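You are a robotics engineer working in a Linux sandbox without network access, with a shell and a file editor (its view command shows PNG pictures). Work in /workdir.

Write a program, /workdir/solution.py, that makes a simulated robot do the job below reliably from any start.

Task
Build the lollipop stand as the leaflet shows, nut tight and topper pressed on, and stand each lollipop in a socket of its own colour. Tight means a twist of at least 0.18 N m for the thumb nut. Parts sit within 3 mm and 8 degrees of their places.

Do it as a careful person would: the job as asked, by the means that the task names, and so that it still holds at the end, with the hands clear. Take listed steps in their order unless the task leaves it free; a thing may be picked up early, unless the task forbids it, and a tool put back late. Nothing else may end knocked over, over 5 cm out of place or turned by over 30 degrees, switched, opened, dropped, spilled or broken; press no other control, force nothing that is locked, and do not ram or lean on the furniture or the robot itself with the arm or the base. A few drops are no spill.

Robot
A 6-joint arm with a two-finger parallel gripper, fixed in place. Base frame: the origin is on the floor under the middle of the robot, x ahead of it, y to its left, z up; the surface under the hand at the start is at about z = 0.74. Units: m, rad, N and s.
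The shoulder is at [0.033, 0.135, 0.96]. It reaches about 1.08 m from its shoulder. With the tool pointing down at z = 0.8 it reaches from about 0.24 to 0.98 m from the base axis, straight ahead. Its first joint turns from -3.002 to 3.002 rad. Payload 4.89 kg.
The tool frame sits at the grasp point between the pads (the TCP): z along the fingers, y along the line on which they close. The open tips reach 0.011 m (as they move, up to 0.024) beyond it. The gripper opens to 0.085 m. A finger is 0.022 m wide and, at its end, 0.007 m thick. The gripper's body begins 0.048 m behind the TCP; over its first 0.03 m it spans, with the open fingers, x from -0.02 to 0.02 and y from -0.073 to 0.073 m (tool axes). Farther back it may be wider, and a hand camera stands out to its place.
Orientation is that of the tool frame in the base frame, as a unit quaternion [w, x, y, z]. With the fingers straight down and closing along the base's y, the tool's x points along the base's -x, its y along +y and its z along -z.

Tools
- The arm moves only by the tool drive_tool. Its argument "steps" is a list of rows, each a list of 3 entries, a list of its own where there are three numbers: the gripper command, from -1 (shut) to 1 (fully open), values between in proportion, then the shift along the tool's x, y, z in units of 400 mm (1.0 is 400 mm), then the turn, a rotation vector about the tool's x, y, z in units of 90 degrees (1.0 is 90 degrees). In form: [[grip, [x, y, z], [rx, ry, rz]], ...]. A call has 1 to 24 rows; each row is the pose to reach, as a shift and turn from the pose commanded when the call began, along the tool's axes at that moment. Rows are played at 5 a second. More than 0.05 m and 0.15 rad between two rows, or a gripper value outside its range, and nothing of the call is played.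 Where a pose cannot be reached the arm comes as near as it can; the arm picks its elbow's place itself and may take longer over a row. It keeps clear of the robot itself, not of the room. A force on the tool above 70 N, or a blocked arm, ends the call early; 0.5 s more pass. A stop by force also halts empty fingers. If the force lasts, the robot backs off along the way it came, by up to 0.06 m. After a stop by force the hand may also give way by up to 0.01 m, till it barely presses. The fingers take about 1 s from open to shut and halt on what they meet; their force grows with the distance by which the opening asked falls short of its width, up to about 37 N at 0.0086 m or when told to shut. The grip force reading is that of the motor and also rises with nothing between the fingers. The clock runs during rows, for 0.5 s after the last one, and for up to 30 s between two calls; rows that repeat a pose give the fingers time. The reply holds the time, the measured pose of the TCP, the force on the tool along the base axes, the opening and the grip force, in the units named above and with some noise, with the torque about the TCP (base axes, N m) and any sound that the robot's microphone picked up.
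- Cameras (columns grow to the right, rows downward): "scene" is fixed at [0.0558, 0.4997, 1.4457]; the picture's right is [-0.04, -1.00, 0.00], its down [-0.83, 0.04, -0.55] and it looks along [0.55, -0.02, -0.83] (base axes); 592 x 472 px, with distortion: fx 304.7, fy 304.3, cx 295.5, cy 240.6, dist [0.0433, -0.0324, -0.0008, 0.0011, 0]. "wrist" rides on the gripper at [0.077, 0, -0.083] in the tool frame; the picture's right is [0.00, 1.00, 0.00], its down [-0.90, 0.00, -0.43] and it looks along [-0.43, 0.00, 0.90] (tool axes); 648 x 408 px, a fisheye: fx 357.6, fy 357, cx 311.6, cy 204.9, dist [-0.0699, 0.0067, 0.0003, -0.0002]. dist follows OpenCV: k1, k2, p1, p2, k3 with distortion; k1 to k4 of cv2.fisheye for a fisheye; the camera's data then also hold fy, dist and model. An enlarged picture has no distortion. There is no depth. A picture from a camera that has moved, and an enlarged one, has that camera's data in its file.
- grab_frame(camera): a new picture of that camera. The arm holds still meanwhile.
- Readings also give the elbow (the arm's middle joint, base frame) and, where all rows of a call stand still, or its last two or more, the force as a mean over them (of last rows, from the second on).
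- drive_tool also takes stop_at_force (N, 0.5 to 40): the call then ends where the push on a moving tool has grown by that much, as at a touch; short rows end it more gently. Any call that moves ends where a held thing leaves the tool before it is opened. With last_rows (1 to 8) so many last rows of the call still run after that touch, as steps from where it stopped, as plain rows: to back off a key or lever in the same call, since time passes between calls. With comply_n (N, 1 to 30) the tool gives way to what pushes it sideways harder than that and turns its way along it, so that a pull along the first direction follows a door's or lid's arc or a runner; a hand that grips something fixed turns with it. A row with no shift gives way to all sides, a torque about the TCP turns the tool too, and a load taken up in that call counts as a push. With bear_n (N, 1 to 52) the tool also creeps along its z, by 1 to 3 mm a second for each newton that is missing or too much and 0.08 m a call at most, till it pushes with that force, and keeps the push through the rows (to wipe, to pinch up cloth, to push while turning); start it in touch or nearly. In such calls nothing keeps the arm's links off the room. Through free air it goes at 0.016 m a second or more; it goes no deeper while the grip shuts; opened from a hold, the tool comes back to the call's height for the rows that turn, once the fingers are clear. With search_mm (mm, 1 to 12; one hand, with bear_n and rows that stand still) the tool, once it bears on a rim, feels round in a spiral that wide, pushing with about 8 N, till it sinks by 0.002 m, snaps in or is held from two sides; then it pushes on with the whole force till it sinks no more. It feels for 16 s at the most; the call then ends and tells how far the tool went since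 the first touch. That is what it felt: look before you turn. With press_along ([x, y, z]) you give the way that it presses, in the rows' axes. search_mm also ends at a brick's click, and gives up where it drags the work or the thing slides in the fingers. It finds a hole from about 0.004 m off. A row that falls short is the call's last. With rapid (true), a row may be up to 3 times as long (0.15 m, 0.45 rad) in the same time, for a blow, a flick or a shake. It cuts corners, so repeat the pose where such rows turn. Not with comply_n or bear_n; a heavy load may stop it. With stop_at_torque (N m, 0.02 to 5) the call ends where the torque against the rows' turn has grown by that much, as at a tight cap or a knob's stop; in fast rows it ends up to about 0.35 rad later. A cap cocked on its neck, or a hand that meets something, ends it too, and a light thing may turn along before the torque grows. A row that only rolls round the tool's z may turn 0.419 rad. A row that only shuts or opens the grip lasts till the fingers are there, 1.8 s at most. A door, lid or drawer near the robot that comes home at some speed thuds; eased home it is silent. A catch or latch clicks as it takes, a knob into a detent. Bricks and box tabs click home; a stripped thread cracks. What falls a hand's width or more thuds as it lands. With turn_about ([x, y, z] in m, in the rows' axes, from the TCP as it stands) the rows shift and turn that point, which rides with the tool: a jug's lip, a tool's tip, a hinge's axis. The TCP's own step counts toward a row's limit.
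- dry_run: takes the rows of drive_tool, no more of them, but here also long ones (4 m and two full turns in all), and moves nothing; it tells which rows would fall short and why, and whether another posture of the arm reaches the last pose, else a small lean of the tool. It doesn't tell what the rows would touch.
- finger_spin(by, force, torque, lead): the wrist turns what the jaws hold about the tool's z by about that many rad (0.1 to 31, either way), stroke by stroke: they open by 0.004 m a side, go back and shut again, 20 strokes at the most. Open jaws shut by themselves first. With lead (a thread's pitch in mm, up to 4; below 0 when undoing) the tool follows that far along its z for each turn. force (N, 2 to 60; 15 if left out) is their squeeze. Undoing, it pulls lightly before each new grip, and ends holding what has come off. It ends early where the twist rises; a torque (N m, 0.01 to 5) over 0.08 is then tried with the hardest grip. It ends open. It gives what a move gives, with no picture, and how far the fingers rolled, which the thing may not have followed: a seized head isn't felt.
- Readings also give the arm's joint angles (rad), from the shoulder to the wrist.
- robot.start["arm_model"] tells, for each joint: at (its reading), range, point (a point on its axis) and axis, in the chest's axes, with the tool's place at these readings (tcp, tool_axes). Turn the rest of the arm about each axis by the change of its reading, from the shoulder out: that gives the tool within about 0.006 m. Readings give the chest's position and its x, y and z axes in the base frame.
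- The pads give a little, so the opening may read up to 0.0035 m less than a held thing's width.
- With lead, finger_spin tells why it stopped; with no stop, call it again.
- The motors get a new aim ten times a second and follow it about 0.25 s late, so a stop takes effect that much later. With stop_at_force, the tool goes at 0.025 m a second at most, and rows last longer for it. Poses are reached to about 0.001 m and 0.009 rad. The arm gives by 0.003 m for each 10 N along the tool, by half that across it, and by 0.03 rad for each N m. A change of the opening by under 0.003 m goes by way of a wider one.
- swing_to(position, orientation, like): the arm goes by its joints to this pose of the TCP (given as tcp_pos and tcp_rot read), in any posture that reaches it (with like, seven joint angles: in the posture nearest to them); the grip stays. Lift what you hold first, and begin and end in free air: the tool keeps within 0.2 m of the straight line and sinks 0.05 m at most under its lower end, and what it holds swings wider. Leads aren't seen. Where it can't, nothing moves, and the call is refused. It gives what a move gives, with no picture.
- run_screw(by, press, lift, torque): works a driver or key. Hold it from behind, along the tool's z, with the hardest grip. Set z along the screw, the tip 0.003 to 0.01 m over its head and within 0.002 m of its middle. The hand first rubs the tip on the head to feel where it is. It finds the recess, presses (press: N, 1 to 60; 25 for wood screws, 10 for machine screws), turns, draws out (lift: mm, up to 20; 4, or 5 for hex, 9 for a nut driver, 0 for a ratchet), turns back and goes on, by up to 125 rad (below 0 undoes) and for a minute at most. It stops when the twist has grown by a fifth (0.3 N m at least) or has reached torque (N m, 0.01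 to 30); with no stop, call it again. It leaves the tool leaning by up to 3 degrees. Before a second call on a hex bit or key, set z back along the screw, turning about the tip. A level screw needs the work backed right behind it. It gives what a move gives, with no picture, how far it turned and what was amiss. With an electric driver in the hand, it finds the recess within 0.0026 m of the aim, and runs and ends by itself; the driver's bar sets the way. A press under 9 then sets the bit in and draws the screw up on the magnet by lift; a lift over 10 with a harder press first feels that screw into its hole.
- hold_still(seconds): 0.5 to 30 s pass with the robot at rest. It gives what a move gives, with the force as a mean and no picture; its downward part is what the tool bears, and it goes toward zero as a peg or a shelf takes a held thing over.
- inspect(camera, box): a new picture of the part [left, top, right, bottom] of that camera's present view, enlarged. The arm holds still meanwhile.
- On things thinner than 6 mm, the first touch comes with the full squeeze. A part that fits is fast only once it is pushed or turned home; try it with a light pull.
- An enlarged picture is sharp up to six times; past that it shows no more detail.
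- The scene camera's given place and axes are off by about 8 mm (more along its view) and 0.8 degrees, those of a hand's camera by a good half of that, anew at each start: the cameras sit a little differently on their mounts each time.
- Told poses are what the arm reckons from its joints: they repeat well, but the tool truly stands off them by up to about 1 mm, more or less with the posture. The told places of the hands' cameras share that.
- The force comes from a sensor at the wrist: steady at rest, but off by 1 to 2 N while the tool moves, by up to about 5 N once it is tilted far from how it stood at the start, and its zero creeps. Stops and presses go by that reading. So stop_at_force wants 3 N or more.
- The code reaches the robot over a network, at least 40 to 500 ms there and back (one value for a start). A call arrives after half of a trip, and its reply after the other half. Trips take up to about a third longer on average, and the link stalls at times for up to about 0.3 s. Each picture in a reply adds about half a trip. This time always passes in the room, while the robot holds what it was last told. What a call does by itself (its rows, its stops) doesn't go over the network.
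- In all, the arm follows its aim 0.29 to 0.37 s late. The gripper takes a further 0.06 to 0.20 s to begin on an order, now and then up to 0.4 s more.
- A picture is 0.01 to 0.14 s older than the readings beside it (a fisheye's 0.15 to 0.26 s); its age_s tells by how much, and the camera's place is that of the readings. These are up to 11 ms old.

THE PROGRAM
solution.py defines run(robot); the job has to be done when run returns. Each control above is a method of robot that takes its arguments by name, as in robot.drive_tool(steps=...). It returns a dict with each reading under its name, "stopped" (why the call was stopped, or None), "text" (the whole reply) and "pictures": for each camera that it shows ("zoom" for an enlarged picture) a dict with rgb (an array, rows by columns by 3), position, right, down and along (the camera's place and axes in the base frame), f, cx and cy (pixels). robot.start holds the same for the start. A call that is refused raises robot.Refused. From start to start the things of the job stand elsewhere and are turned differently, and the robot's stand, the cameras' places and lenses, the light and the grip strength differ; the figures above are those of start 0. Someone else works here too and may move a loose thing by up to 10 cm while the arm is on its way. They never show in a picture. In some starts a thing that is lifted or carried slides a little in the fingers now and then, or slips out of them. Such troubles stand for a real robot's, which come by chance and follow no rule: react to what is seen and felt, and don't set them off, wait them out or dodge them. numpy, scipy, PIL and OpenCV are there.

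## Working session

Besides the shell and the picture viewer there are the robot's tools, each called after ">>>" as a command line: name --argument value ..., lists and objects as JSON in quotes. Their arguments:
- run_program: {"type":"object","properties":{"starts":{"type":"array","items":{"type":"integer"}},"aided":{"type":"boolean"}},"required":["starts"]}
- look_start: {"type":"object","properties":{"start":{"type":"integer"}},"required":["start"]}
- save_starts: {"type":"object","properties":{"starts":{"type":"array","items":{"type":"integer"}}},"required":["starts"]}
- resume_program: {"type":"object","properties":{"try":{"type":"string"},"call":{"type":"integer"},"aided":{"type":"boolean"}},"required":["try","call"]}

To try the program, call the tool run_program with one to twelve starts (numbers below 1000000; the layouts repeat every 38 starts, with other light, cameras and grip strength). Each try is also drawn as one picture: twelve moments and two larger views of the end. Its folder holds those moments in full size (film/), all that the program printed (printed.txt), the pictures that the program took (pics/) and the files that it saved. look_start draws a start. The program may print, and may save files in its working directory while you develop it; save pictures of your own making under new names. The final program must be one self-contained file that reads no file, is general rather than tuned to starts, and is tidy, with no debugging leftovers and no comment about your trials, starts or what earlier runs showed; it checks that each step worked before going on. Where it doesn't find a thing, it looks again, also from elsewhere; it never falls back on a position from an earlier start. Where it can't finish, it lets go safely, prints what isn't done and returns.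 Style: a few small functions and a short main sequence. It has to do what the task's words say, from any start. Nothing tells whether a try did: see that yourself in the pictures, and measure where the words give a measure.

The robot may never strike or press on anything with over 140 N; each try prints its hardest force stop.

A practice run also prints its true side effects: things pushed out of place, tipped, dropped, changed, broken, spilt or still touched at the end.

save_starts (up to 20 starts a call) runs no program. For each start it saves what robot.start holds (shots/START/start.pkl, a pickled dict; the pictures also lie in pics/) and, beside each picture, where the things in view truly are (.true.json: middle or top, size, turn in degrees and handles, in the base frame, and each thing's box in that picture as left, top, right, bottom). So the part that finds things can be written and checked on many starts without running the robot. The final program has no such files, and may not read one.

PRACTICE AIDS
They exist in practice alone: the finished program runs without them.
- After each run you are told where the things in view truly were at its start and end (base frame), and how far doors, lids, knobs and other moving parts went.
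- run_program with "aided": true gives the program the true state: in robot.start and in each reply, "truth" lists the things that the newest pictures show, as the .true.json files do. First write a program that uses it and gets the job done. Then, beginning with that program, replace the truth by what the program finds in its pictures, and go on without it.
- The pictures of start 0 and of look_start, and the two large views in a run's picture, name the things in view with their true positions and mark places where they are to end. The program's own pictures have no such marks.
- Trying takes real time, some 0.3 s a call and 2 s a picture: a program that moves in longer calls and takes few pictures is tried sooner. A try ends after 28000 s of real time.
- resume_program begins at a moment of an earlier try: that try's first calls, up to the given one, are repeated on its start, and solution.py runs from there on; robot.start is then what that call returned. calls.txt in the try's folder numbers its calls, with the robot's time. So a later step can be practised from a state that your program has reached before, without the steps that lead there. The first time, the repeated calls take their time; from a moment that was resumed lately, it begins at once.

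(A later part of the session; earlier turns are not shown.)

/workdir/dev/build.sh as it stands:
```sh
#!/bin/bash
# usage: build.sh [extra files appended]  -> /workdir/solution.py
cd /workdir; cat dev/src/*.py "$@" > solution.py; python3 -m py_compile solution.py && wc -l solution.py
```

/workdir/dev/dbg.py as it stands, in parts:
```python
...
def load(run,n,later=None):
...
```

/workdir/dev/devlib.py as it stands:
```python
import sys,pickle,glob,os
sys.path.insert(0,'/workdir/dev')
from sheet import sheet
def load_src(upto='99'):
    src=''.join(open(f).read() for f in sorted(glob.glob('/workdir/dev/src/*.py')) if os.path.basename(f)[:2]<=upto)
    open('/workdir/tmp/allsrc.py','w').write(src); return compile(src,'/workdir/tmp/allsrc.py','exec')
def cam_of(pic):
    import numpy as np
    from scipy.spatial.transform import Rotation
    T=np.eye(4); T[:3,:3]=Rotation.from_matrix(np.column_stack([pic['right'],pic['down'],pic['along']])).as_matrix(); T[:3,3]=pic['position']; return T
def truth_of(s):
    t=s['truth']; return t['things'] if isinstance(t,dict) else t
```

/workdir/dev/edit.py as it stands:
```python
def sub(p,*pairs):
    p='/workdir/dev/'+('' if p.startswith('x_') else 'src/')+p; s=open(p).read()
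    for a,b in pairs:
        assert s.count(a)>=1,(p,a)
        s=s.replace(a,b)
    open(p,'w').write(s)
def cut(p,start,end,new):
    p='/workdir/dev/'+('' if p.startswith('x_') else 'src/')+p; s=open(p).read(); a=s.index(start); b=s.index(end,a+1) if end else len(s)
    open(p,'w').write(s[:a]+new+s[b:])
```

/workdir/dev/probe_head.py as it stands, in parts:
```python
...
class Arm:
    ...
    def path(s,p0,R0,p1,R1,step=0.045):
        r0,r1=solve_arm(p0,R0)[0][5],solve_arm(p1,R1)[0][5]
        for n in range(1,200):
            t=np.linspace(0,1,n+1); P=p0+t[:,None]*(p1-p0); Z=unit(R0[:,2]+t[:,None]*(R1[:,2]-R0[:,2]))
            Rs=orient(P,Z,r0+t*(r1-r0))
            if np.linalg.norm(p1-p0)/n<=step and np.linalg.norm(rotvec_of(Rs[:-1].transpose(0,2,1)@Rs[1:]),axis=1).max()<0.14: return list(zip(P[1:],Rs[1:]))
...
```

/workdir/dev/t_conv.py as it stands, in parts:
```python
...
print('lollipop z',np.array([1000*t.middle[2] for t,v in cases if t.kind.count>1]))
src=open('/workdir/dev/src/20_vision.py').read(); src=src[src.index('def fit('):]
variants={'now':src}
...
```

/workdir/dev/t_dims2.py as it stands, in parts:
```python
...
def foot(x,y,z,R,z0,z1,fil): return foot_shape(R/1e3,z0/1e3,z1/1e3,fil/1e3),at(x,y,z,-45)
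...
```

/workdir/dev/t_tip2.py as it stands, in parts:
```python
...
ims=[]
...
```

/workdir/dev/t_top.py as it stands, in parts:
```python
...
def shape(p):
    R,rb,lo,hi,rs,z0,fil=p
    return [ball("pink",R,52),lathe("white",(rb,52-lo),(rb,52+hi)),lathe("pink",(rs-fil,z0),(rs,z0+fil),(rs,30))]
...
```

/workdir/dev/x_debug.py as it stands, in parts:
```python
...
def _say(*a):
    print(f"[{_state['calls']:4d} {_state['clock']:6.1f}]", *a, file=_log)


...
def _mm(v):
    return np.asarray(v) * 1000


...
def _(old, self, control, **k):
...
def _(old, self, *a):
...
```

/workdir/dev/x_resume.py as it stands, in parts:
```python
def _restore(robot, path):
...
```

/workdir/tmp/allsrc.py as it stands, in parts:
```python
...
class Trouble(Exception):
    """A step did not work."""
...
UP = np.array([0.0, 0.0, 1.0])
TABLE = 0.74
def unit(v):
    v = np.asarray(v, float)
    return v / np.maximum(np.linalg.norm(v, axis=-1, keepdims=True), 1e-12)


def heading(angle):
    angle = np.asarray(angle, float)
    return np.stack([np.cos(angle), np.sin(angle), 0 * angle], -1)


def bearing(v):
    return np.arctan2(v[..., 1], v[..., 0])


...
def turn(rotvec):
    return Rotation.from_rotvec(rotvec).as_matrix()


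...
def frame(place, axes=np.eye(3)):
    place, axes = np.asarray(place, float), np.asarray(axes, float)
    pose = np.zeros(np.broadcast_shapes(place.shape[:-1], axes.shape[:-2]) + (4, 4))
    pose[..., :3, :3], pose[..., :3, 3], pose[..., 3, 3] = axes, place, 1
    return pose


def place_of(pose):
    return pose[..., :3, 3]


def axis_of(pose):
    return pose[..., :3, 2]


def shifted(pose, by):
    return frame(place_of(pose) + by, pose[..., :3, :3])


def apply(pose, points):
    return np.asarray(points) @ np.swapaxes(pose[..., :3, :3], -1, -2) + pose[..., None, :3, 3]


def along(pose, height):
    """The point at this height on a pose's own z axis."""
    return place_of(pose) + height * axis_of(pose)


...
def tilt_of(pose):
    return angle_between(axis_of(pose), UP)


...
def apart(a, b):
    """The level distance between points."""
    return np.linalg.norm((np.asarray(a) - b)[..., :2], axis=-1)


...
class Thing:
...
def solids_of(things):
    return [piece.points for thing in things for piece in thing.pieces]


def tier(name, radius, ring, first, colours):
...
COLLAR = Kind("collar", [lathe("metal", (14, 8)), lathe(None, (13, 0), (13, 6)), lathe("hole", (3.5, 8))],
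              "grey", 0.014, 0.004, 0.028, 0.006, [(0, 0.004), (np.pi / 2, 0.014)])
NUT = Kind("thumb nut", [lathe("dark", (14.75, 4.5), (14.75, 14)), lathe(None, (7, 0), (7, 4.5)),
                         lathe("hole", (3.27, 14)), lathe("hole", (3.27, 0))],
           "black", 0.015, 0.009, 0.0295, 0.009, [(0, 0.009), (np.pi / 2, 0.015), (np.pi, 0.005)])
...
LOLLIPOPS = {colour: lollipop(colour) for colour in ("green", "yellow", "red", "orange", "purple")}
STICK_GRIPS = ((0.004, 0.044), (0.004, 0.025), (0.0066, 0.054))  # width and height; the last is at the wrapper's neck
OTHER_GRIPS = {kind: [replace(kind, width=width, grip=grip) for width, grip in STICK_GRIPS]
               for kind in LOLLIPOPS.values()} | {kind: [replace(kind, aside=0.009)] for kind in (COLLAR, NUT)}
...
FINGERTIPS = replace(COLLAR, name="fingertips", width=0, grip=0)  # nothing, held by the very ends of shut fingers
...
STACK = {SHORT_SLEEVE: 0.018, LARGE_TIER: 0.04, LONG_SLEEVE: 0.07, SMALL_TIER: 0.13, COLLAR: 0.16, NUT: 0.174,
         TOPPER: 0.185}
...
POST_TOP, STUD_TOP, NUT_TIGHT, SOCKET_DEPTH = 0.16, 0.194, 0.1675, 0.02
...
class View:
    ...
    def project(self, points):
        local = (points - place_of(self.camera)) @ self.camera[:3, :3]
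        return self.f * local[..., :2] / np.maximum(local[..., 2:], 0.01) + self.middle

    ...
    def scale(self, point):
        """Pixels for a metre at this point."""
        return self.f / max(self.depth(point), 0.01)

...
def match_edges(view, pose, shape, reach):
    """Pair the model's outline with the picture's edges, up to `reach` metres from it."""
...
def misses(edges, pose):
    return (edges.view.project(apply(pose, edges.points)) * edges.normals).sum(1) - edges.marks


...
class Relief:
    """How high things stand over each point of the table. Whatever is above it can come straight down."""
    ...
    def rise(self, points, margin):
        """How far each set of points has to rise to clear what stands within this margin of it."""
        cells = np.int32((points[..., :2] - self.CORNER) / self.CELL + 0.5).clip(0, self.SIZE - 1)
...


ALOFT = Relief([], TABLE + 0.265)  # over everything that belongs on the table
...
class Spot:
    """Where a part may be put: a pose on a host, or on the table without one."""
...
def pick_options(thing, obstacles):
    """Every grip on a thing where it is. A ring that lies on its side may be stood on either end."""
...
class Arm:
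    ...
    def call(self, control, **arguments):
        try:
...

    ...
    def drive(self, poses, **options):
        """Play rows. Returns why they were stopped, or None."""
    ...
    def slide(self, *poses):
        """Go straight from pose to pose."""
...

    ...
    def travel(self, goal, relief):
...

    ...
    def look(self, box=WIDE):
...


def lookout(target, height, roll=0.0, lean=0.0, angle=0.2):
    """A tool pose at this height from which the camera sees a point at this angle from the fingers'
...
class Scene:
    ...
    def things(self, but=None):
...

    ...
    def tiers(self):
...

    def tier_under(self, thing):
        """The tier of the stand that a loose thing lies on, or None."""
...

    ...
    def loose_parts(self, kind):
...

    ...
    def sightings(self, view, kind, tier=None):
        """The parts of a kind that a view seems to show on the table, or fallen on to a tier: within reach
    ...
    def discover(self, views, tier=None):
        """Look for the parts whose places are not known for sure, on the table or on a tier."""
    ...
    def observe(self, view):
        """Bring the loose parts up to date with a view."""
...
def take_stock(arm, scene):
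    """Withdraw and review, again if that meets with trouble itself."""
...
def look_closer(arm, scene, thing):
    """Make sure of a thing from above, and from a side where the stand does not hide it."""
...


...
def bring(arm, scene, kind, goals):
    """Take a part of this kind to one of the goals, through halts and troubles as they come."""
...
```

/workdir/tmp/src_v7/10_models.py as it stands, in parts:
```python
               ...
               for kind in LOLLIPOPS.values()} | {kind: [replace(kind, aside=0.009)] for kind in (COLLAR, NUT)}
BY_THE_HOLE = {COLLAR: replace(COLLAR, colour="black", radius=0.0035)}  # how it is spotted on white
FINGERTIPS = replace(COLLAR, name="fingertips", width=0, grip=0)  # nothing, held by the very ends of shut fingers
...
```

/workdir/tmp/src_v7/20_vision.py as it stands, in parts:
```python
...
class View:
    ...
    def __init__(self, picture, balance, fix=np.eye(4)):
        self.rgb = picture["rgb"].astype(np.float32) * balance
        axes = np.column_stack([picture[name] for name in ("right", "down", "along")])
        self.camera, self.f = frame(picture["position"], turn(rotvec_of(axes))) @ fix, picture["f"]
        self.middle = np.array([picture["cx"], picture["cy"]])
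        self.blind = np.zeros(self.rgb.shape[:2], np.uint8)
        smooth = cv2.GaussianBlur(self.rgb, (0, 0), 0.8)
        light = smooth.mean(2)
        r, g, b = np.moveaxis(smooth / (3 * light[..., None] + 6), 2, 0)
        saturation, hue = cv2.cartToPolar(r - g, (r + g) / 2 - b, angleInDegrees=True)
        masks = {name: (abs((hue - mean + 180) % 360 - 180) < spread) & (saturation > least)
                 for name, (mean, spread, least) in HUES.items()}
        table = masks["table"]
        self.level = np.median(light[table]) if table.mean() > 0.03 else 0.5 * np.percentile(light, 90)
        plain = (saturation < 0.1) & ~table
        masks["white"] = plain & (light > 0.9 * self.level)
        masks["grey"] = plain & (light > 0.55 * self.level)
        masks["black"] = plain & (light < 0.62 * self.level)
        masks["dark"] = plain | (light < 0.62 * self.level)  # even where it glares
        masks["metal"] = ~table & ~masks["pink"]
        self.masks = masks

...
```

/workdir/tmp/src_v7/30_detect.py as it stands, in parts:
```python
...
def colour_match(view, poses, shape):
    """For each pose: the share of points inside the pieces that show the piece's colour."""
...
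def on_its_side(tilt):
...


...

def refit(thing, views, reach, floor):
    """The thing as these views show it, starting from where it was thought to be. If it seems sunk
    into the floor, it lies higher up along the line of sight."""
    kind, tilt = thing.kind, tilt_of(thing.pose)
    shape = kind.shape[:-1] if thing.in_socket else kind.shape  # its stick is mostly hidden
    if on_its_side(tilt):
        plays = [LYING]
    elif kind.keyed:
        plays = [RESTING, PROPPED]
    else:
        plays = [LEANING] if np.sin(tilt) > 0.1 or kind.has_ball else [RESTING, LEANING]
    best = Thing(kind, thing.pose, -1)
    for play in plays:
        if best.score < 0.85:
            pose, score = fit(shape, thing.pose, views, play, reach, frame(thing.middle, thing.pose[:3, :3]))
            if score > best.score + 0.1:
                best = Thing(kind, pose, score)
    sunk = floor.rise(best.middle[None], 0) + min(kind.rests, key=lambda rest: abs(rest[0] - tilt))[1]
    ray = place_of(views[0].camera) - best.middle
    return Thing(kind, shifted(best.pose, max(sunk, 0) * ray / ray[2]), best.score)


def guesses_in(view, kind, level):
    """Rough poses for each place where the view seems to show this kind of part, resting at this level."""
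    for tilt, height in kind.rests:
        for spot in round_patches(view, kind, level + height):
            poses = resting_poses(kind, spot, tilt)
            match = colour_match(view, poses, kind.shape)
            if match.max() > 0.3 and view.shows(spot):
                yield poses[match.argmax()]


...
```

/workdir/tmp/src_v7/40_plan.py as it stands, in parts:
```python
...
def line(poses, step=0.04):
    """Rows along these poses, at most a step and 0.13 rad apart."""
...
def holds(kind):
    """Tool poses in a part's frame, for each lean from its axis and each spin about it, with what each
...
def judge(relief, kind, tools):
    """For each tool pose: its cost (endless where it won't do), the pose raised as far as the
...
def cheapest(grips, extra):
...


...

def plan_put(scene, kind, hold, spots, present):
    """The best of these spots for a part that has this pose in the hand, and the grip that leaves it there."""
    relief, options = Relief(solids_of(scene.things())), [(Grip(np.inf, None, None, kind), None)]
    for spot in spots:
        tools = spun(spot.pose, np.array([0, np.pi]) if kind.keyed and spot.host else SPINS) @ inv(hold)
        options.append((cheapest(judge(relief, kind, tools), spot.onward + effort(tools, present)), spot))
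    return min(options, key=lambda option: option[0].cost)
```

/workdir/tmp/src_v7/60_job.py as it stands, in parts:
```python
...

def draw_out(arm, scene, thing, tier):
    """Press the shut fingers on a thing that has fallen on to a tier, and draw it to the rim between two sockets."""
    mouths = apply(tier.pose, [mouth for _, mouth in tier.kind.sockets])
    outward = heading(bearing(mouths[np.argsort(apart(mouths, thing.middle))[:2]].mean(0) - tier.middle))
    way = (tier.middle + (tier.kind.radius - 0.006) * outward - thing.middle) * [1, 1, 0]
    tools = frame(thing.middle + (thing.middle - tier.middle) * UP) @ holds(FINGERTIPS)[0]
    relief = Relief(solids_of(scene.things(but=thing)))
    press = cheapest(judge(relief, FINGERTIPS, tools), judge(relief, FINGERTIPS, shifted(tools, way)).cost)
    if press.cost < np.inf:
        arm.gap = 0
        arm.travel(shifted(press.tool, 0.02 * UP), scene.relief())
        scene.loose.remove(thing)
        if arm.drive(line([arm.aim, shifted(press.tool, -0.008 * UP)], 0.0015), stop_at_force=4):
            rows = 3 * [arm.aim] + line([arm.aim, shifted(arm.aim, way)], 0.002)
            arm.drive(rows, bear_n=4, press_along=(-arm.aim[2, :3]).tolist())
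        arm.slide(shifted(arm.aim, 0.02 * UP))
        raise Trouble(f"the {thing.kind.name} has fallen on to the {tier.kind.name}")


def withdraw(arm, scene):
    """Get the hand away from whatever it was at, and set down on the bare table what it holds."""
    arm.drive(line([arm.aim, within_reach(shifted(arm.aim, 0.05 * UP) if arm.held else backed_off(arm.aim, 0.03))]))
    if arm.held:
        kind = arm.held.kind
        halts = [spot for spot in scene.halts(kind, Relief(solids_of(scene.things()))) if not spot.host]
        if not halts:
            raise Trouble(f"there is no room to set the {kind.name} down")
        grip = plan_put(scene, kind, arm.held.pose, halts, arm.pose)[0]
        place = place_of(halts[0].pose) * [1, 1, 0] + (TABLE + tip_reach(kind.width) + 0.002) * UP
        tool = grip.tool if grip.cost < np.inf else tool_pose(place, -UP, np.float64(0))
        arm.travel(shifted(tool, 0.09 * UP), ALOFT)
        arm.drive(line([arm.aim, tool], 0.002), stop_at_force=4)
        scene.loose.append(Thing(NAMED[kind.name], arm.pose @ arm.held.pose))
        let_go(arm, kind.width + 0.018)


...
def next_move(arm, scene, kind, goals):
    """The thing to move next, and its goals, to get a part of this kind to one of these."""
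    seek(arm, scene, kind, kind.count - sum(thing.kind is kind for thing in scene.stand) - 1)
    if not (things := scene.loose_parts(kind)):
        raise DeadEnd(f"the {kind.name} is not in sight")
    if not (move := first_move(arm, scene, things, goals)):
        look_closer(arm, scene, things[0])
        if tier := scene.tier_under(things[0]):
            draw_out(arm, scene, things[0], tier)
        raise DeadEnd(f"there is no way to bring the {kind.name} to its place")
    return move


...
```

View /workdir/tmp/a.png

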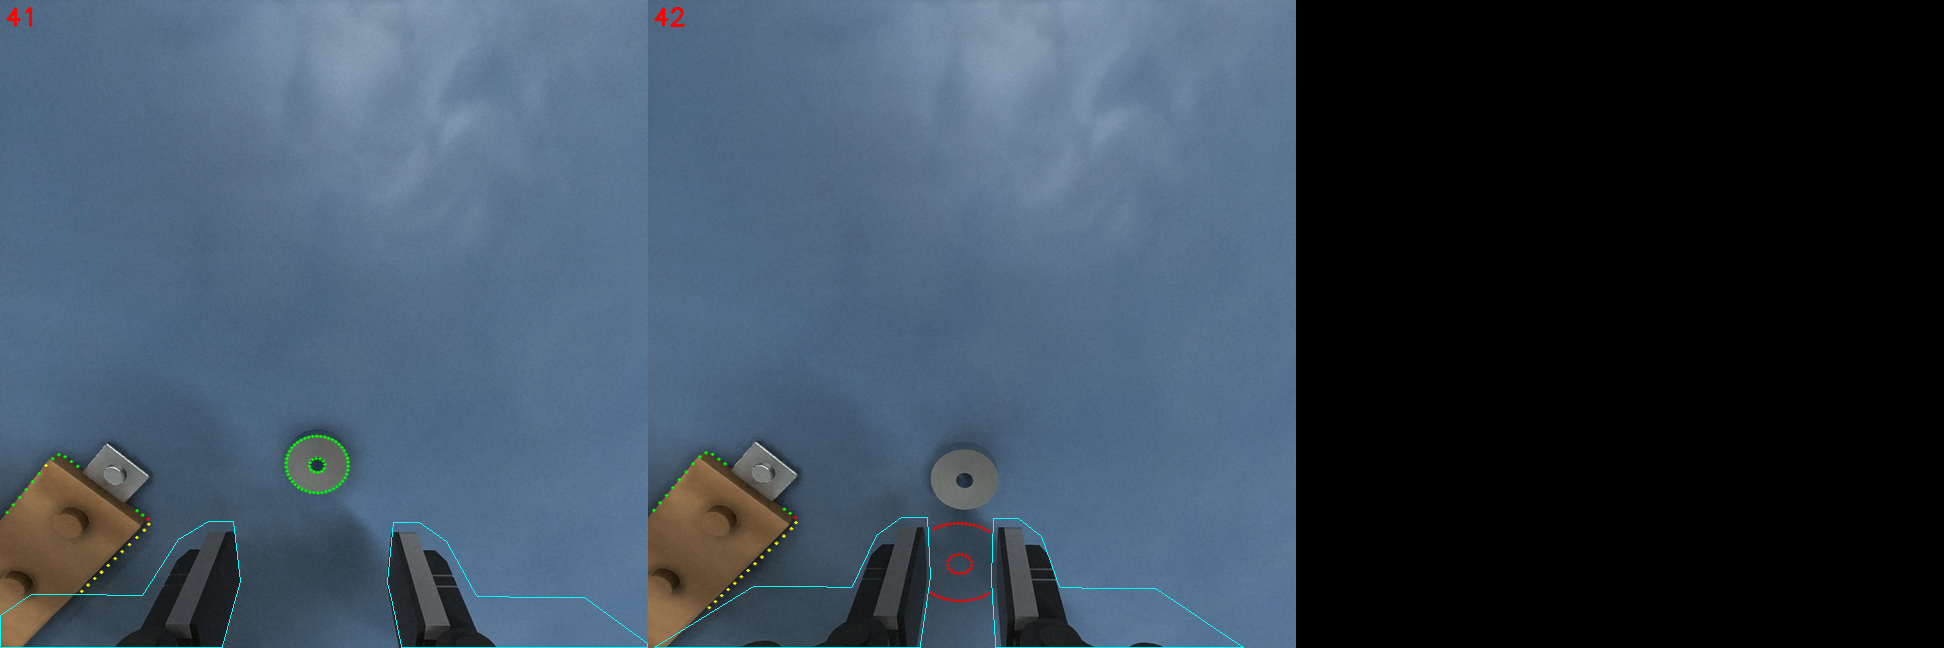

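```bash
cd /workdir/dev; cat > t_rim.py <<'EOF'
from dbg import *
import dbg,time
rng=np.random.default_rng(int(sys.argv[1]))
res=[]
for run,n in (('041_start1228',198),('042_start2298',110),('042_start2313',100)):
    arm,sc,v=load(run,n); sc.loose=[]
    k=LOLLIPOPS['purple']; done=0
    while done<14:
        a,r,yaw=rng.uniform(0,6.28),rng.uniform(.083,.13),rng.uniform(0,6.28)
        mid=sc.foot.middle*[1,1,0]+r*heading(a)+(TABLE+.0132)*UP
        pose=frame(mid,turn(yaw*UP)@turn([0,1.434,0]))@frame(-k.middle*UP); t=Thing(k,pose)
        pts=along(pose,np.linspace(0,.07,8)[:,None])
        if apart(pts,sc.foot.middle).min()<.072 or Relief(solids_of([sc.rack,sc.leaflet,sc.tray])).rise(np.vstack([pts,mid]),.013)>0: continue
        done+=1; sc.loose=[t]; ob=solids_of(sc.things(but=t))
        c=[pick_options(t,ob).cost.min()]+[pick_options(Thing(replace(k,width=w,grip=g),pose),ob).cost.min() for w,g in STICK_GRIPS+((.004,.012),)]
        res.append(c); print(run[-4:],f'r {r*1e3:.0f} tip r {apart(place_of(pose),sc.foot.middle)*1e3:.0f}',np.array(c),flush=True)
res=np.array(res); print('ball',np.isfinite(res[:,0]).mean(),'now',np.isfinite(res[:,:4]).any(1).mean(),'with tip',np.isfinite(res).any(1).mean())
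EOF
time python3 t_rim.py 0
```

```text
1228 r 96 tip r 168 [inf 1.9 2.8 2.1 inf]
1228 r 121 tip r 76 [3.1 inf inf inf inf]
1228 r 124 tip r 187 [6.3 inf inf inf inf]
1228 r 103 tip r 139 [inf inf inf inf inf]
1228 r 115 tip r 194 [ inf  inf 12.1  inf  inf]
1228 r 101 tip r 169 [inf 2.6 2.8 2.7 inf]
1228 r 115 tip r 169 [ inf  3.9 11.8  3.   inf]
1228 r 101 tip r 179 [inf 2.5 2.8 2.1 inf]
1228 r 108 tip r 181 [5.2 2.  2.5 2.2 inf]
1228 r 125 tip r 202 [1.  1.6 2.5 1.2 inf]
1228 r 99 tip r 108 [inf inf inf inf inf]
1228 r 94 tip r 130 [inf inf inf inf inf]
1228 r 122 tip r 165 [8.8 8.7 inf 7.2 inf]
1228 r 124 tip r 116 [inf inf inf inf inf]
2298 r 94 tip r 126 [inf inf inf inf inf]
2298 r 92 tip r 144 [inf inf inf inf inf]
2298 r 127 tip r 111 [6.6 inf inf inf inf]
2298 r 113 tip r 106 [inf inf inf inf inf]
2298 r 112 tip r 188 [3.7 1.9 2.4 2.1 inf]
2298 r 105 tip r 106 [inf inf inf inf inf]
2298 r 108 tip r 149 [ inf  inf  inf 10.9  inf]
2298 r 118 tip r 160 [5.5 8.1 inf 6.8 inf]
2298 r 88 tip r 101 [inf inf inf inf inf]
2298 r 128 tip r 73 [ 5. inf inf inf inf]
2298 r 129 tip r 77 [1.7 inf inf inf inf]
2298 r 129 tip r 156 [ 7.4 11.   inf  9.7  inf]
2298 r 106 tip r 179 [inf 2.6 2.9 2.8 inf]
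2298 r 126 tip r 205 [1.  2.  2.5 1.6 inf]
2313 r 104 tip r 174 [inf 2.6 2.8 2.8 inf]
2313 r 117 tip r 193 [inf 4.  3.4 3.6 inf]
2313 r 107 tip r 99 [inf inf inf inf inf]
2313 r 103 tip r 170 [inf 2.6 2.8 2.8 inf]
2313 r 95 tip r 148 [inf 4.6 inf inf inf]
2313 r 94 tip r 118 [inf inf inf inf inf]
2313 r 111 tip r 143 [inf inf inf inf inf]
2313 r 121 tip r 129 [6.2 inf inf inf inf]
2313 r 100 tip r 173 [ inf  inf  inf 12.9  inf]
2313 r 123 tip r 201 [0.9 1.5 2.4 1.1 inf]
2313 r 126 tip r 188 [1.6 1.5 2.4 1.4 inf]
2313 r 101 tip r 166 [inf 6.8 inf 2.9 inf]
2313 r 129 tip r 167 [3.  3.5 inf 3.  inf]
2313 r 96 tip r 173 [inf 3.9 inf 3.4 inf]
ball 0.38095238095238093 now 0.7142857142857143 with tip 0.7142857142857143
real	0m13.188s
user	0m12.444s
sys	0m0.924s
```

```bash
cd /workdir/dev; cat > /tmp/e2.py <<'EOF'
import sys; sys.path.insert(0,'/workdir/dev')
from edit import *
cut('60_job.py','def draw_out(','def withdraw(','''def way_out(scene, thing):
    """The shift that frees a fallen thing: on a tier, to the rim between two sockets; else away from the foot."""
    if not (tier := scene.tier_under(thing)):
        return 0.035 * heading(bearing(thing.middle - scene.foot.middle))
    mouths = apply(tier.pose, [mouth for _, mouth in tier.kind.sockets])
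    outward = heading(bearing(mouths[np.argsort(apart(mouths, thing.middle))[:2]].mean(0) - tier.middle))
    return (tier.middle + (tier.kind.radius - 0.006) * outward - thing.middle) * [1, 1, 0]


def draw_out(arm, scene, thing):
    """Press the shut fingers on a thing that the stand keeps from being gripped, and draw it clear."""
    way = way_out(scene, thing)
    press = plan_press(scene, thing, way)
    if press.cost < np.inf:
        arm.gap = 0
        arm.travel(shifted(press.tool, 0.02 * UP), scene.relief())
        scene.loose.remove(thing)
        if arm.drive(line([arm.aim, shifted(press.tool, -0.012 * UP)], 0.0015), stop_at_force=4):
            rows = 3 * [arm.aim] + line([arm.aim, shifted(arm.aim, way)], 0.002)
            arm.drive(rows, bear_n=4, press_along=(-arm.aim[2, :3]).tolist())
        arm.slide(shifted(arm.aim, 0.02 * UP))
        raise Trouble(f"the {thing.kind.name} has fallen too close to the stand")


''')
sub('60_job.py',("""        if tier := scene.tier_under(things[0]):
            draw_out(arm, scene, things[0], tier)
""","""        if apart(things[0].middle, scene.foot.middle) < 0.15:
            draw_out(arm, scene, things[0])
"""))
sub('40_plan.py',('def plan_put(','''def plan_press(scene, thing, way):
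    """The best pose from which shut fingers can draw a thing this way: on its middle, or else its stick or edge."""
    if thing.kind.is_lollipop:
        spots = along(thing.pose, np.array([[thing.kind.middle], [0.03], [0.008]]))
    else:
        spots = thing.middle + np.outer([0, 0.4, 0.8], thing.kind.radius * unit(way))
    tops = spots + np.outer(Relief(solids_of([thing])).rise(spots[:, None], 0.002), UP)
    relief, tools = Relief(solids_of(scene.things(but=thing))), frame(tops)[:, None, None] @ holds(FINGERTIPS)[0]
    onward = judge(relief, FINGERTIPS, shifted(tools, way)).cost + 3 * np.arange(3)[:, None, None]
    return cheapest(judge(relief, FINGERTIPS, tools), onward)


def plan_put('''))
EOF
python3 /tmp/e2.py; cat > t_rim.py <<'EOF'
from dbg import *
import dbg,time
rng=np.random.default_rng(int(sys.argv[1]))
res=[]
for run,n,k in (('041_start1228',198,LOLLIPOPS['purple']),('041_start1500',72,NUT),('041_start1111',60,COLLAR)):
    arm,sc,v=load(run,n); t=sc.loose_parts(k)[0]; w=way_out(sc,t); p=plan_press(sc,t,w)
    print(run,'r',apart(t.middle,sc.foot.middle).round(3),apart(place_of(t.pose),sc.foot.middle).round(3),'way',w*1e3,'cost',p.cost,'tilt',180-np.degrees(tilt_of(p.tool)),(along(p.tool,.013)-t.middle)*1e3)
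for run,n in (('041_start1228',198),('042_start2298',110),('042_start2313',100)):
    arm,sc,v=load(run,n); sc.loose=[]
    k=LOLLIPOPS['purple']; done=0
    while done<8:
        a,r,yaw=rng.uniform(0,6.28),rng.uniform(.083,.13),rng.uniform(0,6.28)
        mid=sc.foot.middle*[1,1,0]+r*heading(a)+(TABLE+.0132)*UP
        pose=frame(mid,turn(yaw*UP)@turn([0,1.434,0]))@frame(-k.middle*UP); t=Thing(k,pose)
        pts=along(pose,np.linspace(0,.07,8)[:,None])
        if apart(pts,sc.foot.middle).min()<.072 or Relief(solids_of([sc.rack,sc.leaflet,sc.tray])).rise(np.vstack([pts,mid]),.013)>0: continue
        sc.loose=[t]; ob=solids_of(sc.things(but=t))
        c=[pick_options(t,ob).cost.min()]+[pick_options(Thing(o,pose),ob).cost.min() for o in OTHER_GRIPS[k]]
        if min(c)<np.inf: continue
        done+=1; p=plan_press(sc,t,way_out(sc,t)); res.append(p.cost<np.inf)
        print(run[-4:],f'r {r*1e3:.0f} tip r {apart(place_of(pose),sc.foot.middle)*1e3:.0f} cost {p.cost:.1f} at {apart(along(p.tool,.013),t.middle)*1e3:.0f} tilt {180-np.degrees(tilt_of(p.tool)):.0f}',flush=True)
print(np.mean(res))
EOF
time python3 t_rim.py 0; cat x_resume.py; cat x_probe.py
```

```text
041_start1228 r 0.094 0.103 way [12.4 32.7  0. ] cost inf tilt 9.999999999999972 [   0.     0.  1027.6]
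041_start1500 r 0.101 0.101 way [ 5.  34.6  0. ] cost 4.292921943121703 tilt 9.999999999999972 [ 0.9  6.  19.2]
041_start1111 r 0.071 0.071 way [-1.1 16.6 -0. ] cost 4.109582361074144 tilt 9.999999999999972 [-0.4  5.6 18.2]
1228 r 103 tip r 139 cost 4.3 at 51 tilt 30
1228 r 99 tip r 108 cost inf at 0 tilt 10
1228 r 94 tip r 130 cost 4.0 at 51 tilt 20
1228 r 124 tip r 116 cost 3.5 at 0 tilt 50
1228 r 94 tip r 126 cost 5.0 at 51 tilt 30
1228 r 92 tip r 144 cost 3.3 at 51 tilt 10
1228 r 113 tip r 106 cost inf at 0 tilt 10
1228 r 105 tip r 106 cost 6.1 at 0 tilt 50
2298 r 88 tip r 101 cost inf at 0 tilt 10
2298 r 107 tip r 99 cost 1.5 at 0 tilt 20
2298 r 95 tip r 148 cost 6.4 at 50 tilt 40
2298 r 94 tip r 118 cost 7.5 at 72 tilt 30
2298 r 111 tip r 143 cost 3.1 at 0 tilt 40
2298 r 98 tip r 100 cost inf at 0 tilt 10
2298 r 95 tip r 135 cost 4.5 at 51 tilt 30
2298 r 83 tip r 97 cost inf at 0 tilt 10
2313 r 87 tip r 144 cost 3.4 at 51 tilt 10
2313 r 86 tip r 100 cost inf at 0 tilt 10
2313 r 106 tip r 102 cost 4.9 at 0 tilt 50
2313 r 103 tip r 99 cost inf at 0 tilt 10
2313 r 103 tip r 79 cost inf at 0 tilt 10
2313 r 107 tip r 121 cost 1.7 at 0 tilt 20
2313 r 87 tip r 90 cost inf at 0 tilt 10
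2313 r 110 tip r 88 cost 0.9 at 0 tilt 20
0.625


def _restore(robot, path):
    d = _pickle.load(open(path, "rb"))
    kinds = {k.name: k for k in LOOSE + [FOOT, RACK, TRAY, LEAFLET, WALL]}
    un = lambda l: [Thing(kinds[n], p) for n, p in l]
    arm = Arm(robot)
    arm.fix, arm.balance, arm.gap = d["fix"], d["balance"], 0
    sc = Scene.__new__(Scene)
    sc.rack, sc.tray, sc.leaflet, sc.wall = un(d["scene"]["fixtures"])
    sc.stand, sc.loose, sc.bare, sc.doubts, sc.failed_grips = un(d["scene"]["stand"]), un(d["scene"]["loose"]), d["scene"]["bare"], [], []
    sc.foot, sc.floor = sc.stand[0], Relief([sc.rack.pieces[0].points, sc.tray.pieces[0].points])
    _state["scene"] = sc
    return arm, sc


def run(robot):
    arm, scene = _restore(robot, "/workdir/runs/037_start877/shots/040.pkl")
    try:
        views = take_stock(arm, scene)
        for tier in scene.tiers:
            scene.discover(views, tier)
        globals()["TRIES"] = 5
        bring(arm, scene, COLLAR, [Spot(frame(0.16 * UP), scene.foot, STUD_TOP - 0.16)])
    except Exception:
        _say(_tb.format_exc())
real	0m21.329s
user	0m20.779s
sys	0m0.720s
```

```bash
cd /workdir/dev; cat > x_probe.py <<'EOF'


def run(robot):
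    which = "1500" if robot.start["clock"] > 390 else "1111"
    arm, scene = _restore(robot, f"/workdir/runs/041_start{which}/shots/{54 if which == '1500' else 54:03d}.pkl")
    kind = NUT if which == "1500" else COLLAR
    try:
        views = take_stock(arm, scene)
        for tier in scene.tiers:
            scene.discover(views, tier)
        globals()["TRIES"] = 5
        bring(arm, scene, kind, [Spot(frame(STACK[kind] * UP), scene.foot, STUD_TOP - STACK[kind])])
    except Exception:
        _say(_tb.format_exc())
    if which == "1500":
        for n, thing in enumerate(sorted([t for t in scene.loose if t.kind.is_lollipop], key=lambda t: apart(t.middle, scene.foot.middle))[:3]):
            try:
                look_closer(arm, scene, thing)
                _say("TEST", thing.kind.name, _mm(thing.middle), _mm(place_of(thing.pose)))
                globals()["way_out"] = lambda scene, thing: 0.035 * max([s * unit(np.cross(UP, axis_of(thing.pose))) for s in (1, -1)], key=lambda w: apart(thing.middle + 0.01 * w, scene.foot.middle))
                if n != 1:
                    thing.kind = replace(thing.kind, middle=0.03 if n else 0.008)
                draw_out(arm, scene, thing)
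            except Trouble:
                pass
            arm.call("hold_still", seconds=5)
            arm.travel(lookout(thing.middle, 1.1), ALOFT)
            scene.observe(arm.look())
            _say("NOW", [(t.kind.name, _mm(t.middle), _mm(place_of(t.pose))) for t in scene.loose if t.kind.name == thing.kind.name])
EOF
grep -n -A8 "draw_out" x_debug.py; grep -E "DROP collar|#5[2-5] " ../runs/041_start1111/log.txt | cut -c1-120; sed -n '164p' ../runs/041_start1111/calls.txt;  sed -n '181p' ../runs/041_start1500/calls.txt
```

```text
213:@_wrap(globals(), "draw_out")
214-def _(old, arm, scene, thing, tier):
215-    _say("?? DRAW OUT", thing.kind.name, _mm(thing.middle - tier.middle))
216-    old(arm, scene, thing, tier)
217-    _say("?? no way to draw out")
218-
219-
220-@_wrap(Scene, "discover")
221-def _(old, self, views, tier=None):
[ 151  340.2]   #52 observe: gone [] new [('collar', array([ -9., 641., 744.]), np.float64(1.0))]
[ 153  345.9]   #53 confirm collar s 1.00 moved [ 0.1  0.1 -0. ] tilt 0
[ 158  355.4]   #54 hold s [1.0] grip [ 0.2  0.2 19.9] lean [0.4 0.2] tip moved [ 0.2 -0.1  0.8] w 27.7
[ 159  359.2] ?? DROP collar [-52.  27. 208.]
164 370.4 s drive_tool
181 404.9 s drive_tool
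```

```bash
cd /workdir/dev; python3 - <<'EOF'
from edit import *
sub('x_debug.py',('''def _(old, arm, scene, thing, tier):
    _say("?? DRAW OUT", thing.kind.name, _mm(thing.middle - tier.middle))
    old(arm, scene, thing, tier)''','''def _(old, arm, scene, thing):
    _say("?? DRAW OUT", thing.kind.name, _mm(thing.middle - scene.foot.middle))
    old(arm, scene, thing)'''))
EOF
cd ..; dev/build.sh dev/x_debug.py dev/x_resume.py dev/x_probe.py
```

```text
2192 solution.py
```

>>> resume_program --try "041_start1500" --call 181

```text
start 1500: the program ran to its end; ended at 655 s after 108 calls; force stops 0; side effects: none; picture: runs/043_start1500/film.png
truly, at the start (base frame, m): stand foot middle [0.382, 0.345, 0.837], turned 49.0 degrees; large tier middle [0.196, 0.568, 0.755], turned -59.0 degrees; small tier middle [0.476, 0.481, 0.755], turned 27.0 degrees; short sleeve middle [0.066, 0.731, 0.751], turned 2.0 degrees; long sleeve middle [0.232, 0.312, 0.77], turned 93.0 degrees; collar middle [0.416, 0.59, 0.744], turned 137.0 degrees; lollipop middle [0.58, 0.377, 0.752], turned 169.0 degrees; lollipop middle [0.266, 0.431, 0.748], turned 86.0 degrees; lollipop middle [0.546, 0.379, 0.748], turned -18.0 degrees; lollipop middle [0.469, 0.167, 0.748], turned -37.0 degrees; lollipop middle [0.737, 0.26, 0.756], turned -141.0 degrees; lollipop middle [0.635, 0.17, 0.754], turned 129.0 degrees; lollipop middle [0.54, 0.105, 0.748], turned 159.0 degrees; lollipop middle [0.625, 0.241, 0.756], turned 51.0 degrees; lollipop middle [0.703, 0.406, 0.748], turned -167.0 degrees; lollipop middle [0.655, 0.387, 0.753], turned -7.0 degrees
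truly, at the end (base frame, m): stand foot middle [0.382, 0.344, 0.837], turned 49.0 degrees; large tier middle [0.381, 0.344, 0.795], turned -131.0 degrees; small tier middle [0.382, 0.344, 0.885], turned -131.0 degrees; long sleeve middle [0.382, 0.345, 0.84], turned 94.0 degrees; collar middle [0.382, 0.344, 0.904], turned 117.0 degrees; lollipop middle [0.58, 0.377, 0.752], turned 169.0 degrees; lollipop middle [0.264, 0.457, 0.748], turned -69.0 degrees; lollipop middle [0.554, 0.375, 0.748], turned -25.0 degrees; lollipop middle [0.514, 0.146, 0.749], turned 14.0 degrees; lollipop middle [0.737, 0.26, 0.756], turned -141.0 degrees; lollipop middle [0.635, 0.17, 0.754], turned 129.0 degrees; lollipop middle [0.54, 0.105, 0.748], turned 159.0 degrees; lollipop middle [0.625, 0.241, 0.756], turned 51.0 degrees; lollipop middle [0.703, 0.406, 0.748], turned -167.0 degrees; lollipop middle [0.655, 0.387, 0.753], turned -7.0 degrees; ball topper middle [0.17, 0.876, 0.778], turned -9.0 degrees
```

```bash
cd /workdir; cut -c1-200 runs/043_start1500/log.txt | head -70
```

```text
[   1  406.2] ['stopped', 'text', 'clock', 'tcp_pos', 'tcp_rot', 'contact_force', 'wrist_torque', 'width', 'gripper_force', 'joint angles', 'elbow', "joints allow a turn about the tool's z of", 'chest
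[  12  430.2]   #5 find_stand [0.88, 0.94, 0.84] [(array([0. , 0.1, 0. ]), 0.0), (array([0.1, 0.1, 0. ]), 0.0), (array([0.1, 0.1, 0.1]), -0.0)]
[  12  430.2]   #5 observe: gone [] new [('thumb nut', array([396., 444., 749.]), 0.84)]
[  14  436.7]   #6 confirm thumb nut s 0.78 moved [ 0.1 -0.5  0. ] tilt 0
[  14  436.7]   ?? RESEEN thumb nut [ 0.7 -0.3 -4. ] tilt 180
[  14  436.7] ?? DRAW OUT thumb nut [15.2 98.9 -5.7]
[  16  445.5]     drive_tool STOP stopped in row 19  F [1.6, 1.0, -0.2] z 0.7789 w 0.0 
[  19  452.6] !! TROUBLE the thumb nut has fallen too close to the stand
[  31  478.7]   #11 find_stand [0.87, 0.94, 0.82] [(array([-0.1, -0.1,  0.1]), -0.0), (array([-0.1, -0.1,  0.1]), -0.0), (array([-0. , -0.1,  0.1]), 0.0)]
[  31  478.7]   #11 observe: gone [] new [('thumb nut', array([409., 470., 746.]), 0.53)]
[  31  478.7]   #11 observe: gone [('thumb nut', array([409., 470., 746.]))] new [('thumb nut', array([408., 463., 755.]), 0.7)]
[  31  478.7]   #11 shows thumb nut False [0.37]
[  33  485.0]   #12 confirm thumb nut s 0.59 moved [ 0.8 -1.1  0.1] tilt 90
[  33  485.0] !! TROUBLE the thumb nut is not where it was
[  37  492.4]   #14 observe: gone [('orange lollipop', array([654., 356., 758.]))] new [('orange lollipop', array([656., 353., 753.]), 0.94), ('thumb nut', array([408., 463., 755.]), np.float64(0.4))]
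[  39  496.3]   #15 confirm thumb nut s 0.39 moved [ 0.  -3.4  0. ] tilt 90
[  39  496.3] !! TROUBLE the thumb nut is not where it was
[  49  514.4]   #20 observe: gone [] new [('thumb nut', array([407., 463., 749.]), np.float64(0.4))]
[  55  526.2]   #23 observe: gone [('orange lollipop', array([651., 219., 761.])), ('thumb nut', array([407., 463., 749.]))] new [('orange lollipop', array([651., 219., 761.]), 0.89)]
[  57  529.9]   #24 observe: gone [('orange lollipop', array([656., 353., 753.]))] new []
[  59  533.1]   #25 observe: gone [] new [('orange lollipop', array([656., 356., 754.]), 0.94), ('thumb nut', array([410., 470., 745.]), np.float64(0.31))]
[  61  536.6]   #26 observe: gone [('orange lollipop', array([651., 219., 761.]))] new [('orange lollipop', array([651., 219., 761.]), 0.91)]
[  67  549.1]   #29 observe: gone [('thumb nut', array([410., 470., 745.]))] new []
[  77  567.0] !! TROUBLE the thumb nut is not in sight
[  77  567.0] !! TROUBLE the thumb nut is not in sight
[  77  567.0] Traceback (most recent call last):
  File "solution.py", line 2175, in run
    bring(arm, scene, kind, [Spot(frame(STACK[kind] * UP), scene.foot, STUD_TOP - STACK[kind])])
    ~~~~~^^^^^^^^^^^^^^^^^^^^^^^^^^^^^^^^^^^^^^^^^^^^^^^^^^^^^^^^^^^^^^^^^^^^^^^^^^^^^^^^^^^^^^^
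  File "solution.py", line 1723, in bring
    raise Trouble(failure or f"the {kind.name} was set down too often")
<run_path>.Trouble: the thumb nut is not in sight

[  79  569.8]   #35 confirm yellow lollipop s 1.00 moved [-0.9  0.8 -0.4] tilt 83
[  79  569.8] TEST yellow lollipop [300.3 428.  753.4] [220.3 435.7 742.9]
[  79  569.8] ?? DRAW OUT yellow lollipop [-153.7   90.3   -6.9]
[  82  581.1]     drive_tool STOP stopped in row 2  F [-0.2, -0.5, 0.0] z 0.7694 w 0.0 
[  85  588.2] !! TROUBLE the yellow lollipop has fallen too close to the stand
[  88  597.1]   #36 observe: gone [] new [('yellow lollipop', array([296., 468., 753.]), 0.96)]
[  88  597.1] NOW [('yellow lollipop', array([716.6, 286.6, 761.4]), array([766.9, 224.2, 749.6])), ('yellow lollipop', array([295.9, 467.8, 753.2]), array([220.1, 441.7, 742.2]))]
[  90  601.0]   #37 confirm green lollipop s 0.95 moved [-0.3  0.9  0. ] tilt 81
[  90  601.0] TEST green lollipop [532.1 349.  753.2] [566.4 421.3 741. ]
[  90  601.0] ?? DRAW OUT green lollipop [150.2   4.3   2.4]
[  92  609.9]     drive_tool STOP stopped in row 19  F [-0.4, -0.5, -0.4] z 0.7897 w 0.0 
[  95  617.0] !! TROUBLE the arm fell short
[  98  626.6]   #38 observe: gone [] new [('green lollipop', array([541., 345., 753.]), 0.96)]
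[  98  626.6] NOW [('green lollipop', array([660.3, 192.9, 761.2]), array([600.8, 140. , 746.4])), ('green lollipop', array([540.8, 344.5, 753.2]), array([572.7, 418. , 741.2]))]
[ 100  629.9]   #39 confirm red lollipop s 0.91 moved [ 0.  -0.1  0. ] tilt 82
[ 100  629.9] TEST red lollipop [448.9 141.  753.2] [498.9 203.7 741.8]
[ 100  629.9] ?? DRAW OUT red lollipop [  98.4 -164.1   -4.7]
[ 102  638.8]     drive_tool STOP stopped in row 20  F [-0.2, -0.4, 0.8] z 0.7724 w 0.0 
[ 105  645.9] !! TROUBLE the red lollipop has fallen too close to the stand
[ 108  654.9]   #40 observe: gone [] new [('red lollipop', array([517., 113., 753.]), 0.9)]
[ 108  654.9] NOW [('red lollipop', array([587.1, 411.5, 754.6]), array([570.9, 332.1, 752.3])), ('red lollipop', array([517.3, 113.2, 753.2]), array([509.2, 193. , 741.9]))]
```

```bash
cd /workdir/dev; cat > t_crop.py <<'EOF'
from dbg import *
run=sys.argv[1]; p=np.array(eval(sys.argv[2]))/1e3; ims=[]
for n in map(int,sys.argv[3:]):
    arm,sc,v=load(run,n); im=np.clip(v.rgb*(110/v.level),0,255).astype('u1')[:,:,::-1]
    c=v.project(p); s=v.scale(p)*0.04
    M=np.array([[150/s,0,150-c[0]*150/s],[0,150/s,150-c[1]*150/s]])
    a=cv2.warpAffine(im,M,(300,300),flags=cv2.INTER_CUBIC); cv2.putText(a,str(n),(5,25),0,.8,(0,0,255),2)
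    m=np.dstack([v.masks['table'],v.masks['dark'],v.masks['black']]).astype('u1')*200
    ims.append(np.vstack([a,cv2.warpAffine(m,M,(300,300),flags=cv2.INTER_NEAREST)]))
cv2.imwrite('/workdir/tmp/a.png',np.hstack(ims))
EOF
python3 t_crop.py 043_start1500 "[408,465,750]" 6 7 8 11 12 15
```

```text
(no output)
```

View /workdir/tmp/a.png

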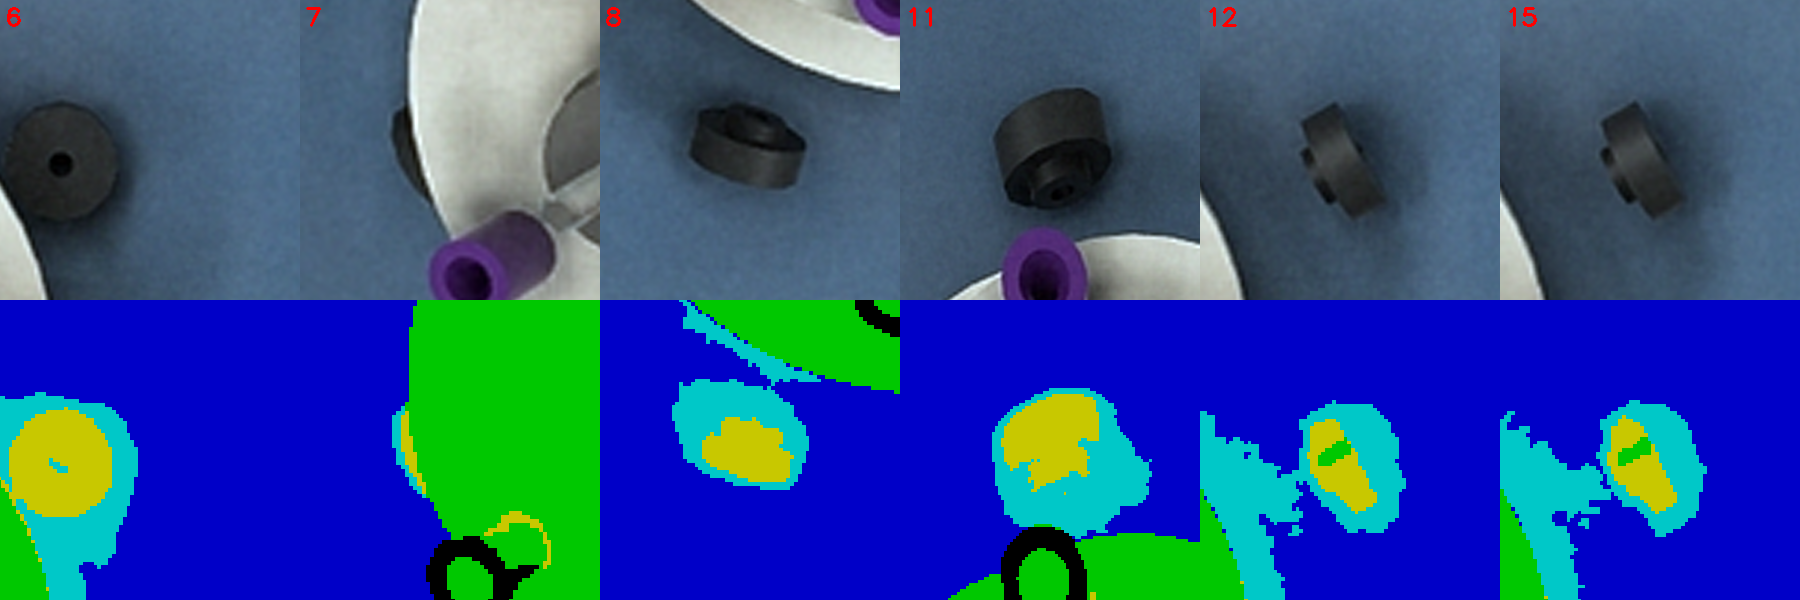

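```bash
cd /workdir/dev; cat > t_nutside.py <<'EOF'
from dbg import *
import dbg
cases=[('043_start1500',12,[408,465]),('043_start1500',15,[408,465]),('043_start1500',11,[408,465]),('043_start1500',8,[408,465]),('041_start1601',92,[548,138]),('041_start1601',104,[548,138]),('041_start1601',83,[549,421])]
ims=[]
for run,n,xy in cases:
    arm,sc,v=load(run,n); tier=sc.tiers[1] if n==83 else None
    ss=[t for t in sc.sightings(v,NUT,tier) if apart(t.middle,np.array(xy+[0])/1e3)<.03]
    print(run,n,[((t.middle*1e3).round(1),round(np.degrees(tilt_of(t.pose))),round(np.degrees(bearing(axis_of(t.pose)))),round(float(t.score),2)) for t in ss])
    t=max(ss,key=lambda t:t.score,default=None); p=t.middle if t else np.array(xy+[755])/1e3
    im=np.clip(v.rgb*(110/v.level),0,255).astype('u1')[:,:,::-1]
    c=v.project(p); s=v.scale(p)*0.03; k=125/s
    a=cv2.warpAffine(im,np.array([[k,0,125-c[0]*k],[0,k,125-c[1]*k]]),(250,250),flags=cv2.INTER_CUBIC)
    if t:
        e=match_edges(v,t.pose,t.kind.shape,0.001); q=(v.project(apply(t.pose,e.points))-c)*k+125; m=abs(misses(e,t.pose))
        for x,cl,d in zip(q,e.clear,m): cv2.circle(a,tuple(x.round().astype(int)),2,(0,255,0) if cl and d<1.2 else (0,255,255) if cl else (0,0,255),-1)
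    ims.append(a)
cv2.imwrite('/workdir/tmp/a.png',np.hstack(ims))
EOF
python3 t_nutside.py
```

```text
043_start1500 12 []
043_start1500 15 [(array([408.7, 461.6, 755. ]), 90, 78, 0.53)]
043_start1500 11 [(array([407.9, 463. , 755. ]), 89, -98, 0.6)]
043_start1500 8 [(array([409.2, 469.6, 745.8]), 178, -41, 0.53)]
041_start1601 92 []
041_start1601 104 []
041_start1601 83 []
```

View /workdir/tmp/a.png

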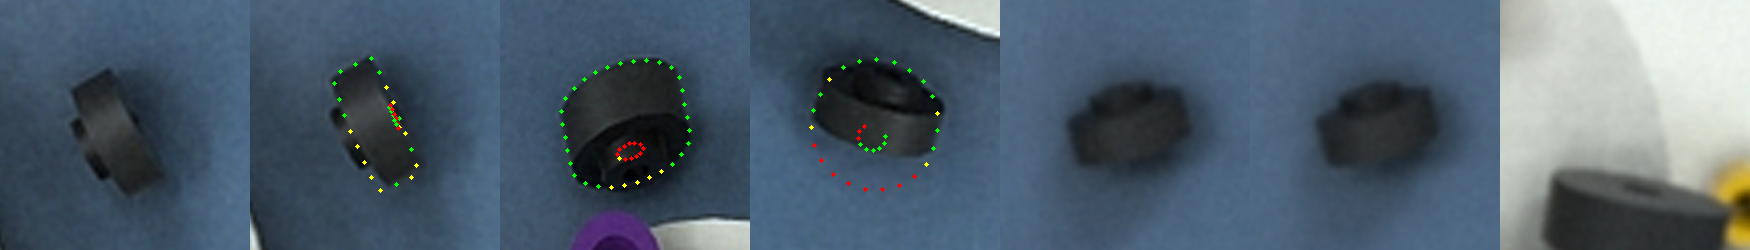

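```bash
cd /workdir/dev; cp -r src ../tmp/src_v8; python3 - <<'EOF'
from edit import *
sub('20_vision.py',('''        masks["black"] = plain & (light < 0.62 * self.level)
        masks["dark"] = plain | (light < 0.62 * self.level)  # even where it glares
''','''        masks["black"] = light < np.where(plain, 0.62, 0.42) * self.level
        masks["dark"] = plain | masks["black"]  # even where it glares
'''))
sub('10_models.py',('BY_THE_HOLE = ','NUT_ON_EDGE = [piece._replace(colour="dark") for piece in NUT.shape[:2]]  # its boss shows, its hole does not\nBY_THE_HOLE = '))
sub('30_detect.py',('''def refit(thing''','''def visible_shape(kind, tilt):
    """What shows of a part that rests at this tilt. A lollipop in a socket has its stick mostly hidden."""
    if kind is NUT and on_its_side(tilt):
        return NUT_ON_EDGE
    return kind.shape[:-1] if kind.is_lollipop and tilt < 0.4 else kind.shape


def refit(thing'''),
('''    shape = kind.shape[:-1] if thing.in_socket else kind.shape  # its stick is mostly hidden
''','''    shape = visible_shape(kind, tilt)
'''),
('match = colour_match(view, poses, kind.shape)','match = colour_match(view, poses, visible_shape(kind, tilt))'))
EOF
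sed -i 's/match_edges(v,t.pose,t.kind.shape,0.001)/match_edges(v,t.pose,visible_shape(NUT,tilt_of(t.pose)),0.001)/' t_nutside.py; python3 t_nutside.py
```

```text
043_start1500 12 [(array([408.7, 462.5, 755. ]), 90, 79, 0.6)]
043_start1500 15 []
043_start1500 11 [(array([407.8, 462.4, 755.1]), 91, 84, 0.94)]
043_start1500 8 [(array([408.8, 462.9, 755. ]), 90, 95, 0.64)]
041_start1601 92 [(array([548.2, 138.5, 755. ]), 90, 16, 0.84)]
041_start1601 104 []
041_start1601 83 [(array([550. , 420.5, 890.6]), 90, 6, 0.51)]
```

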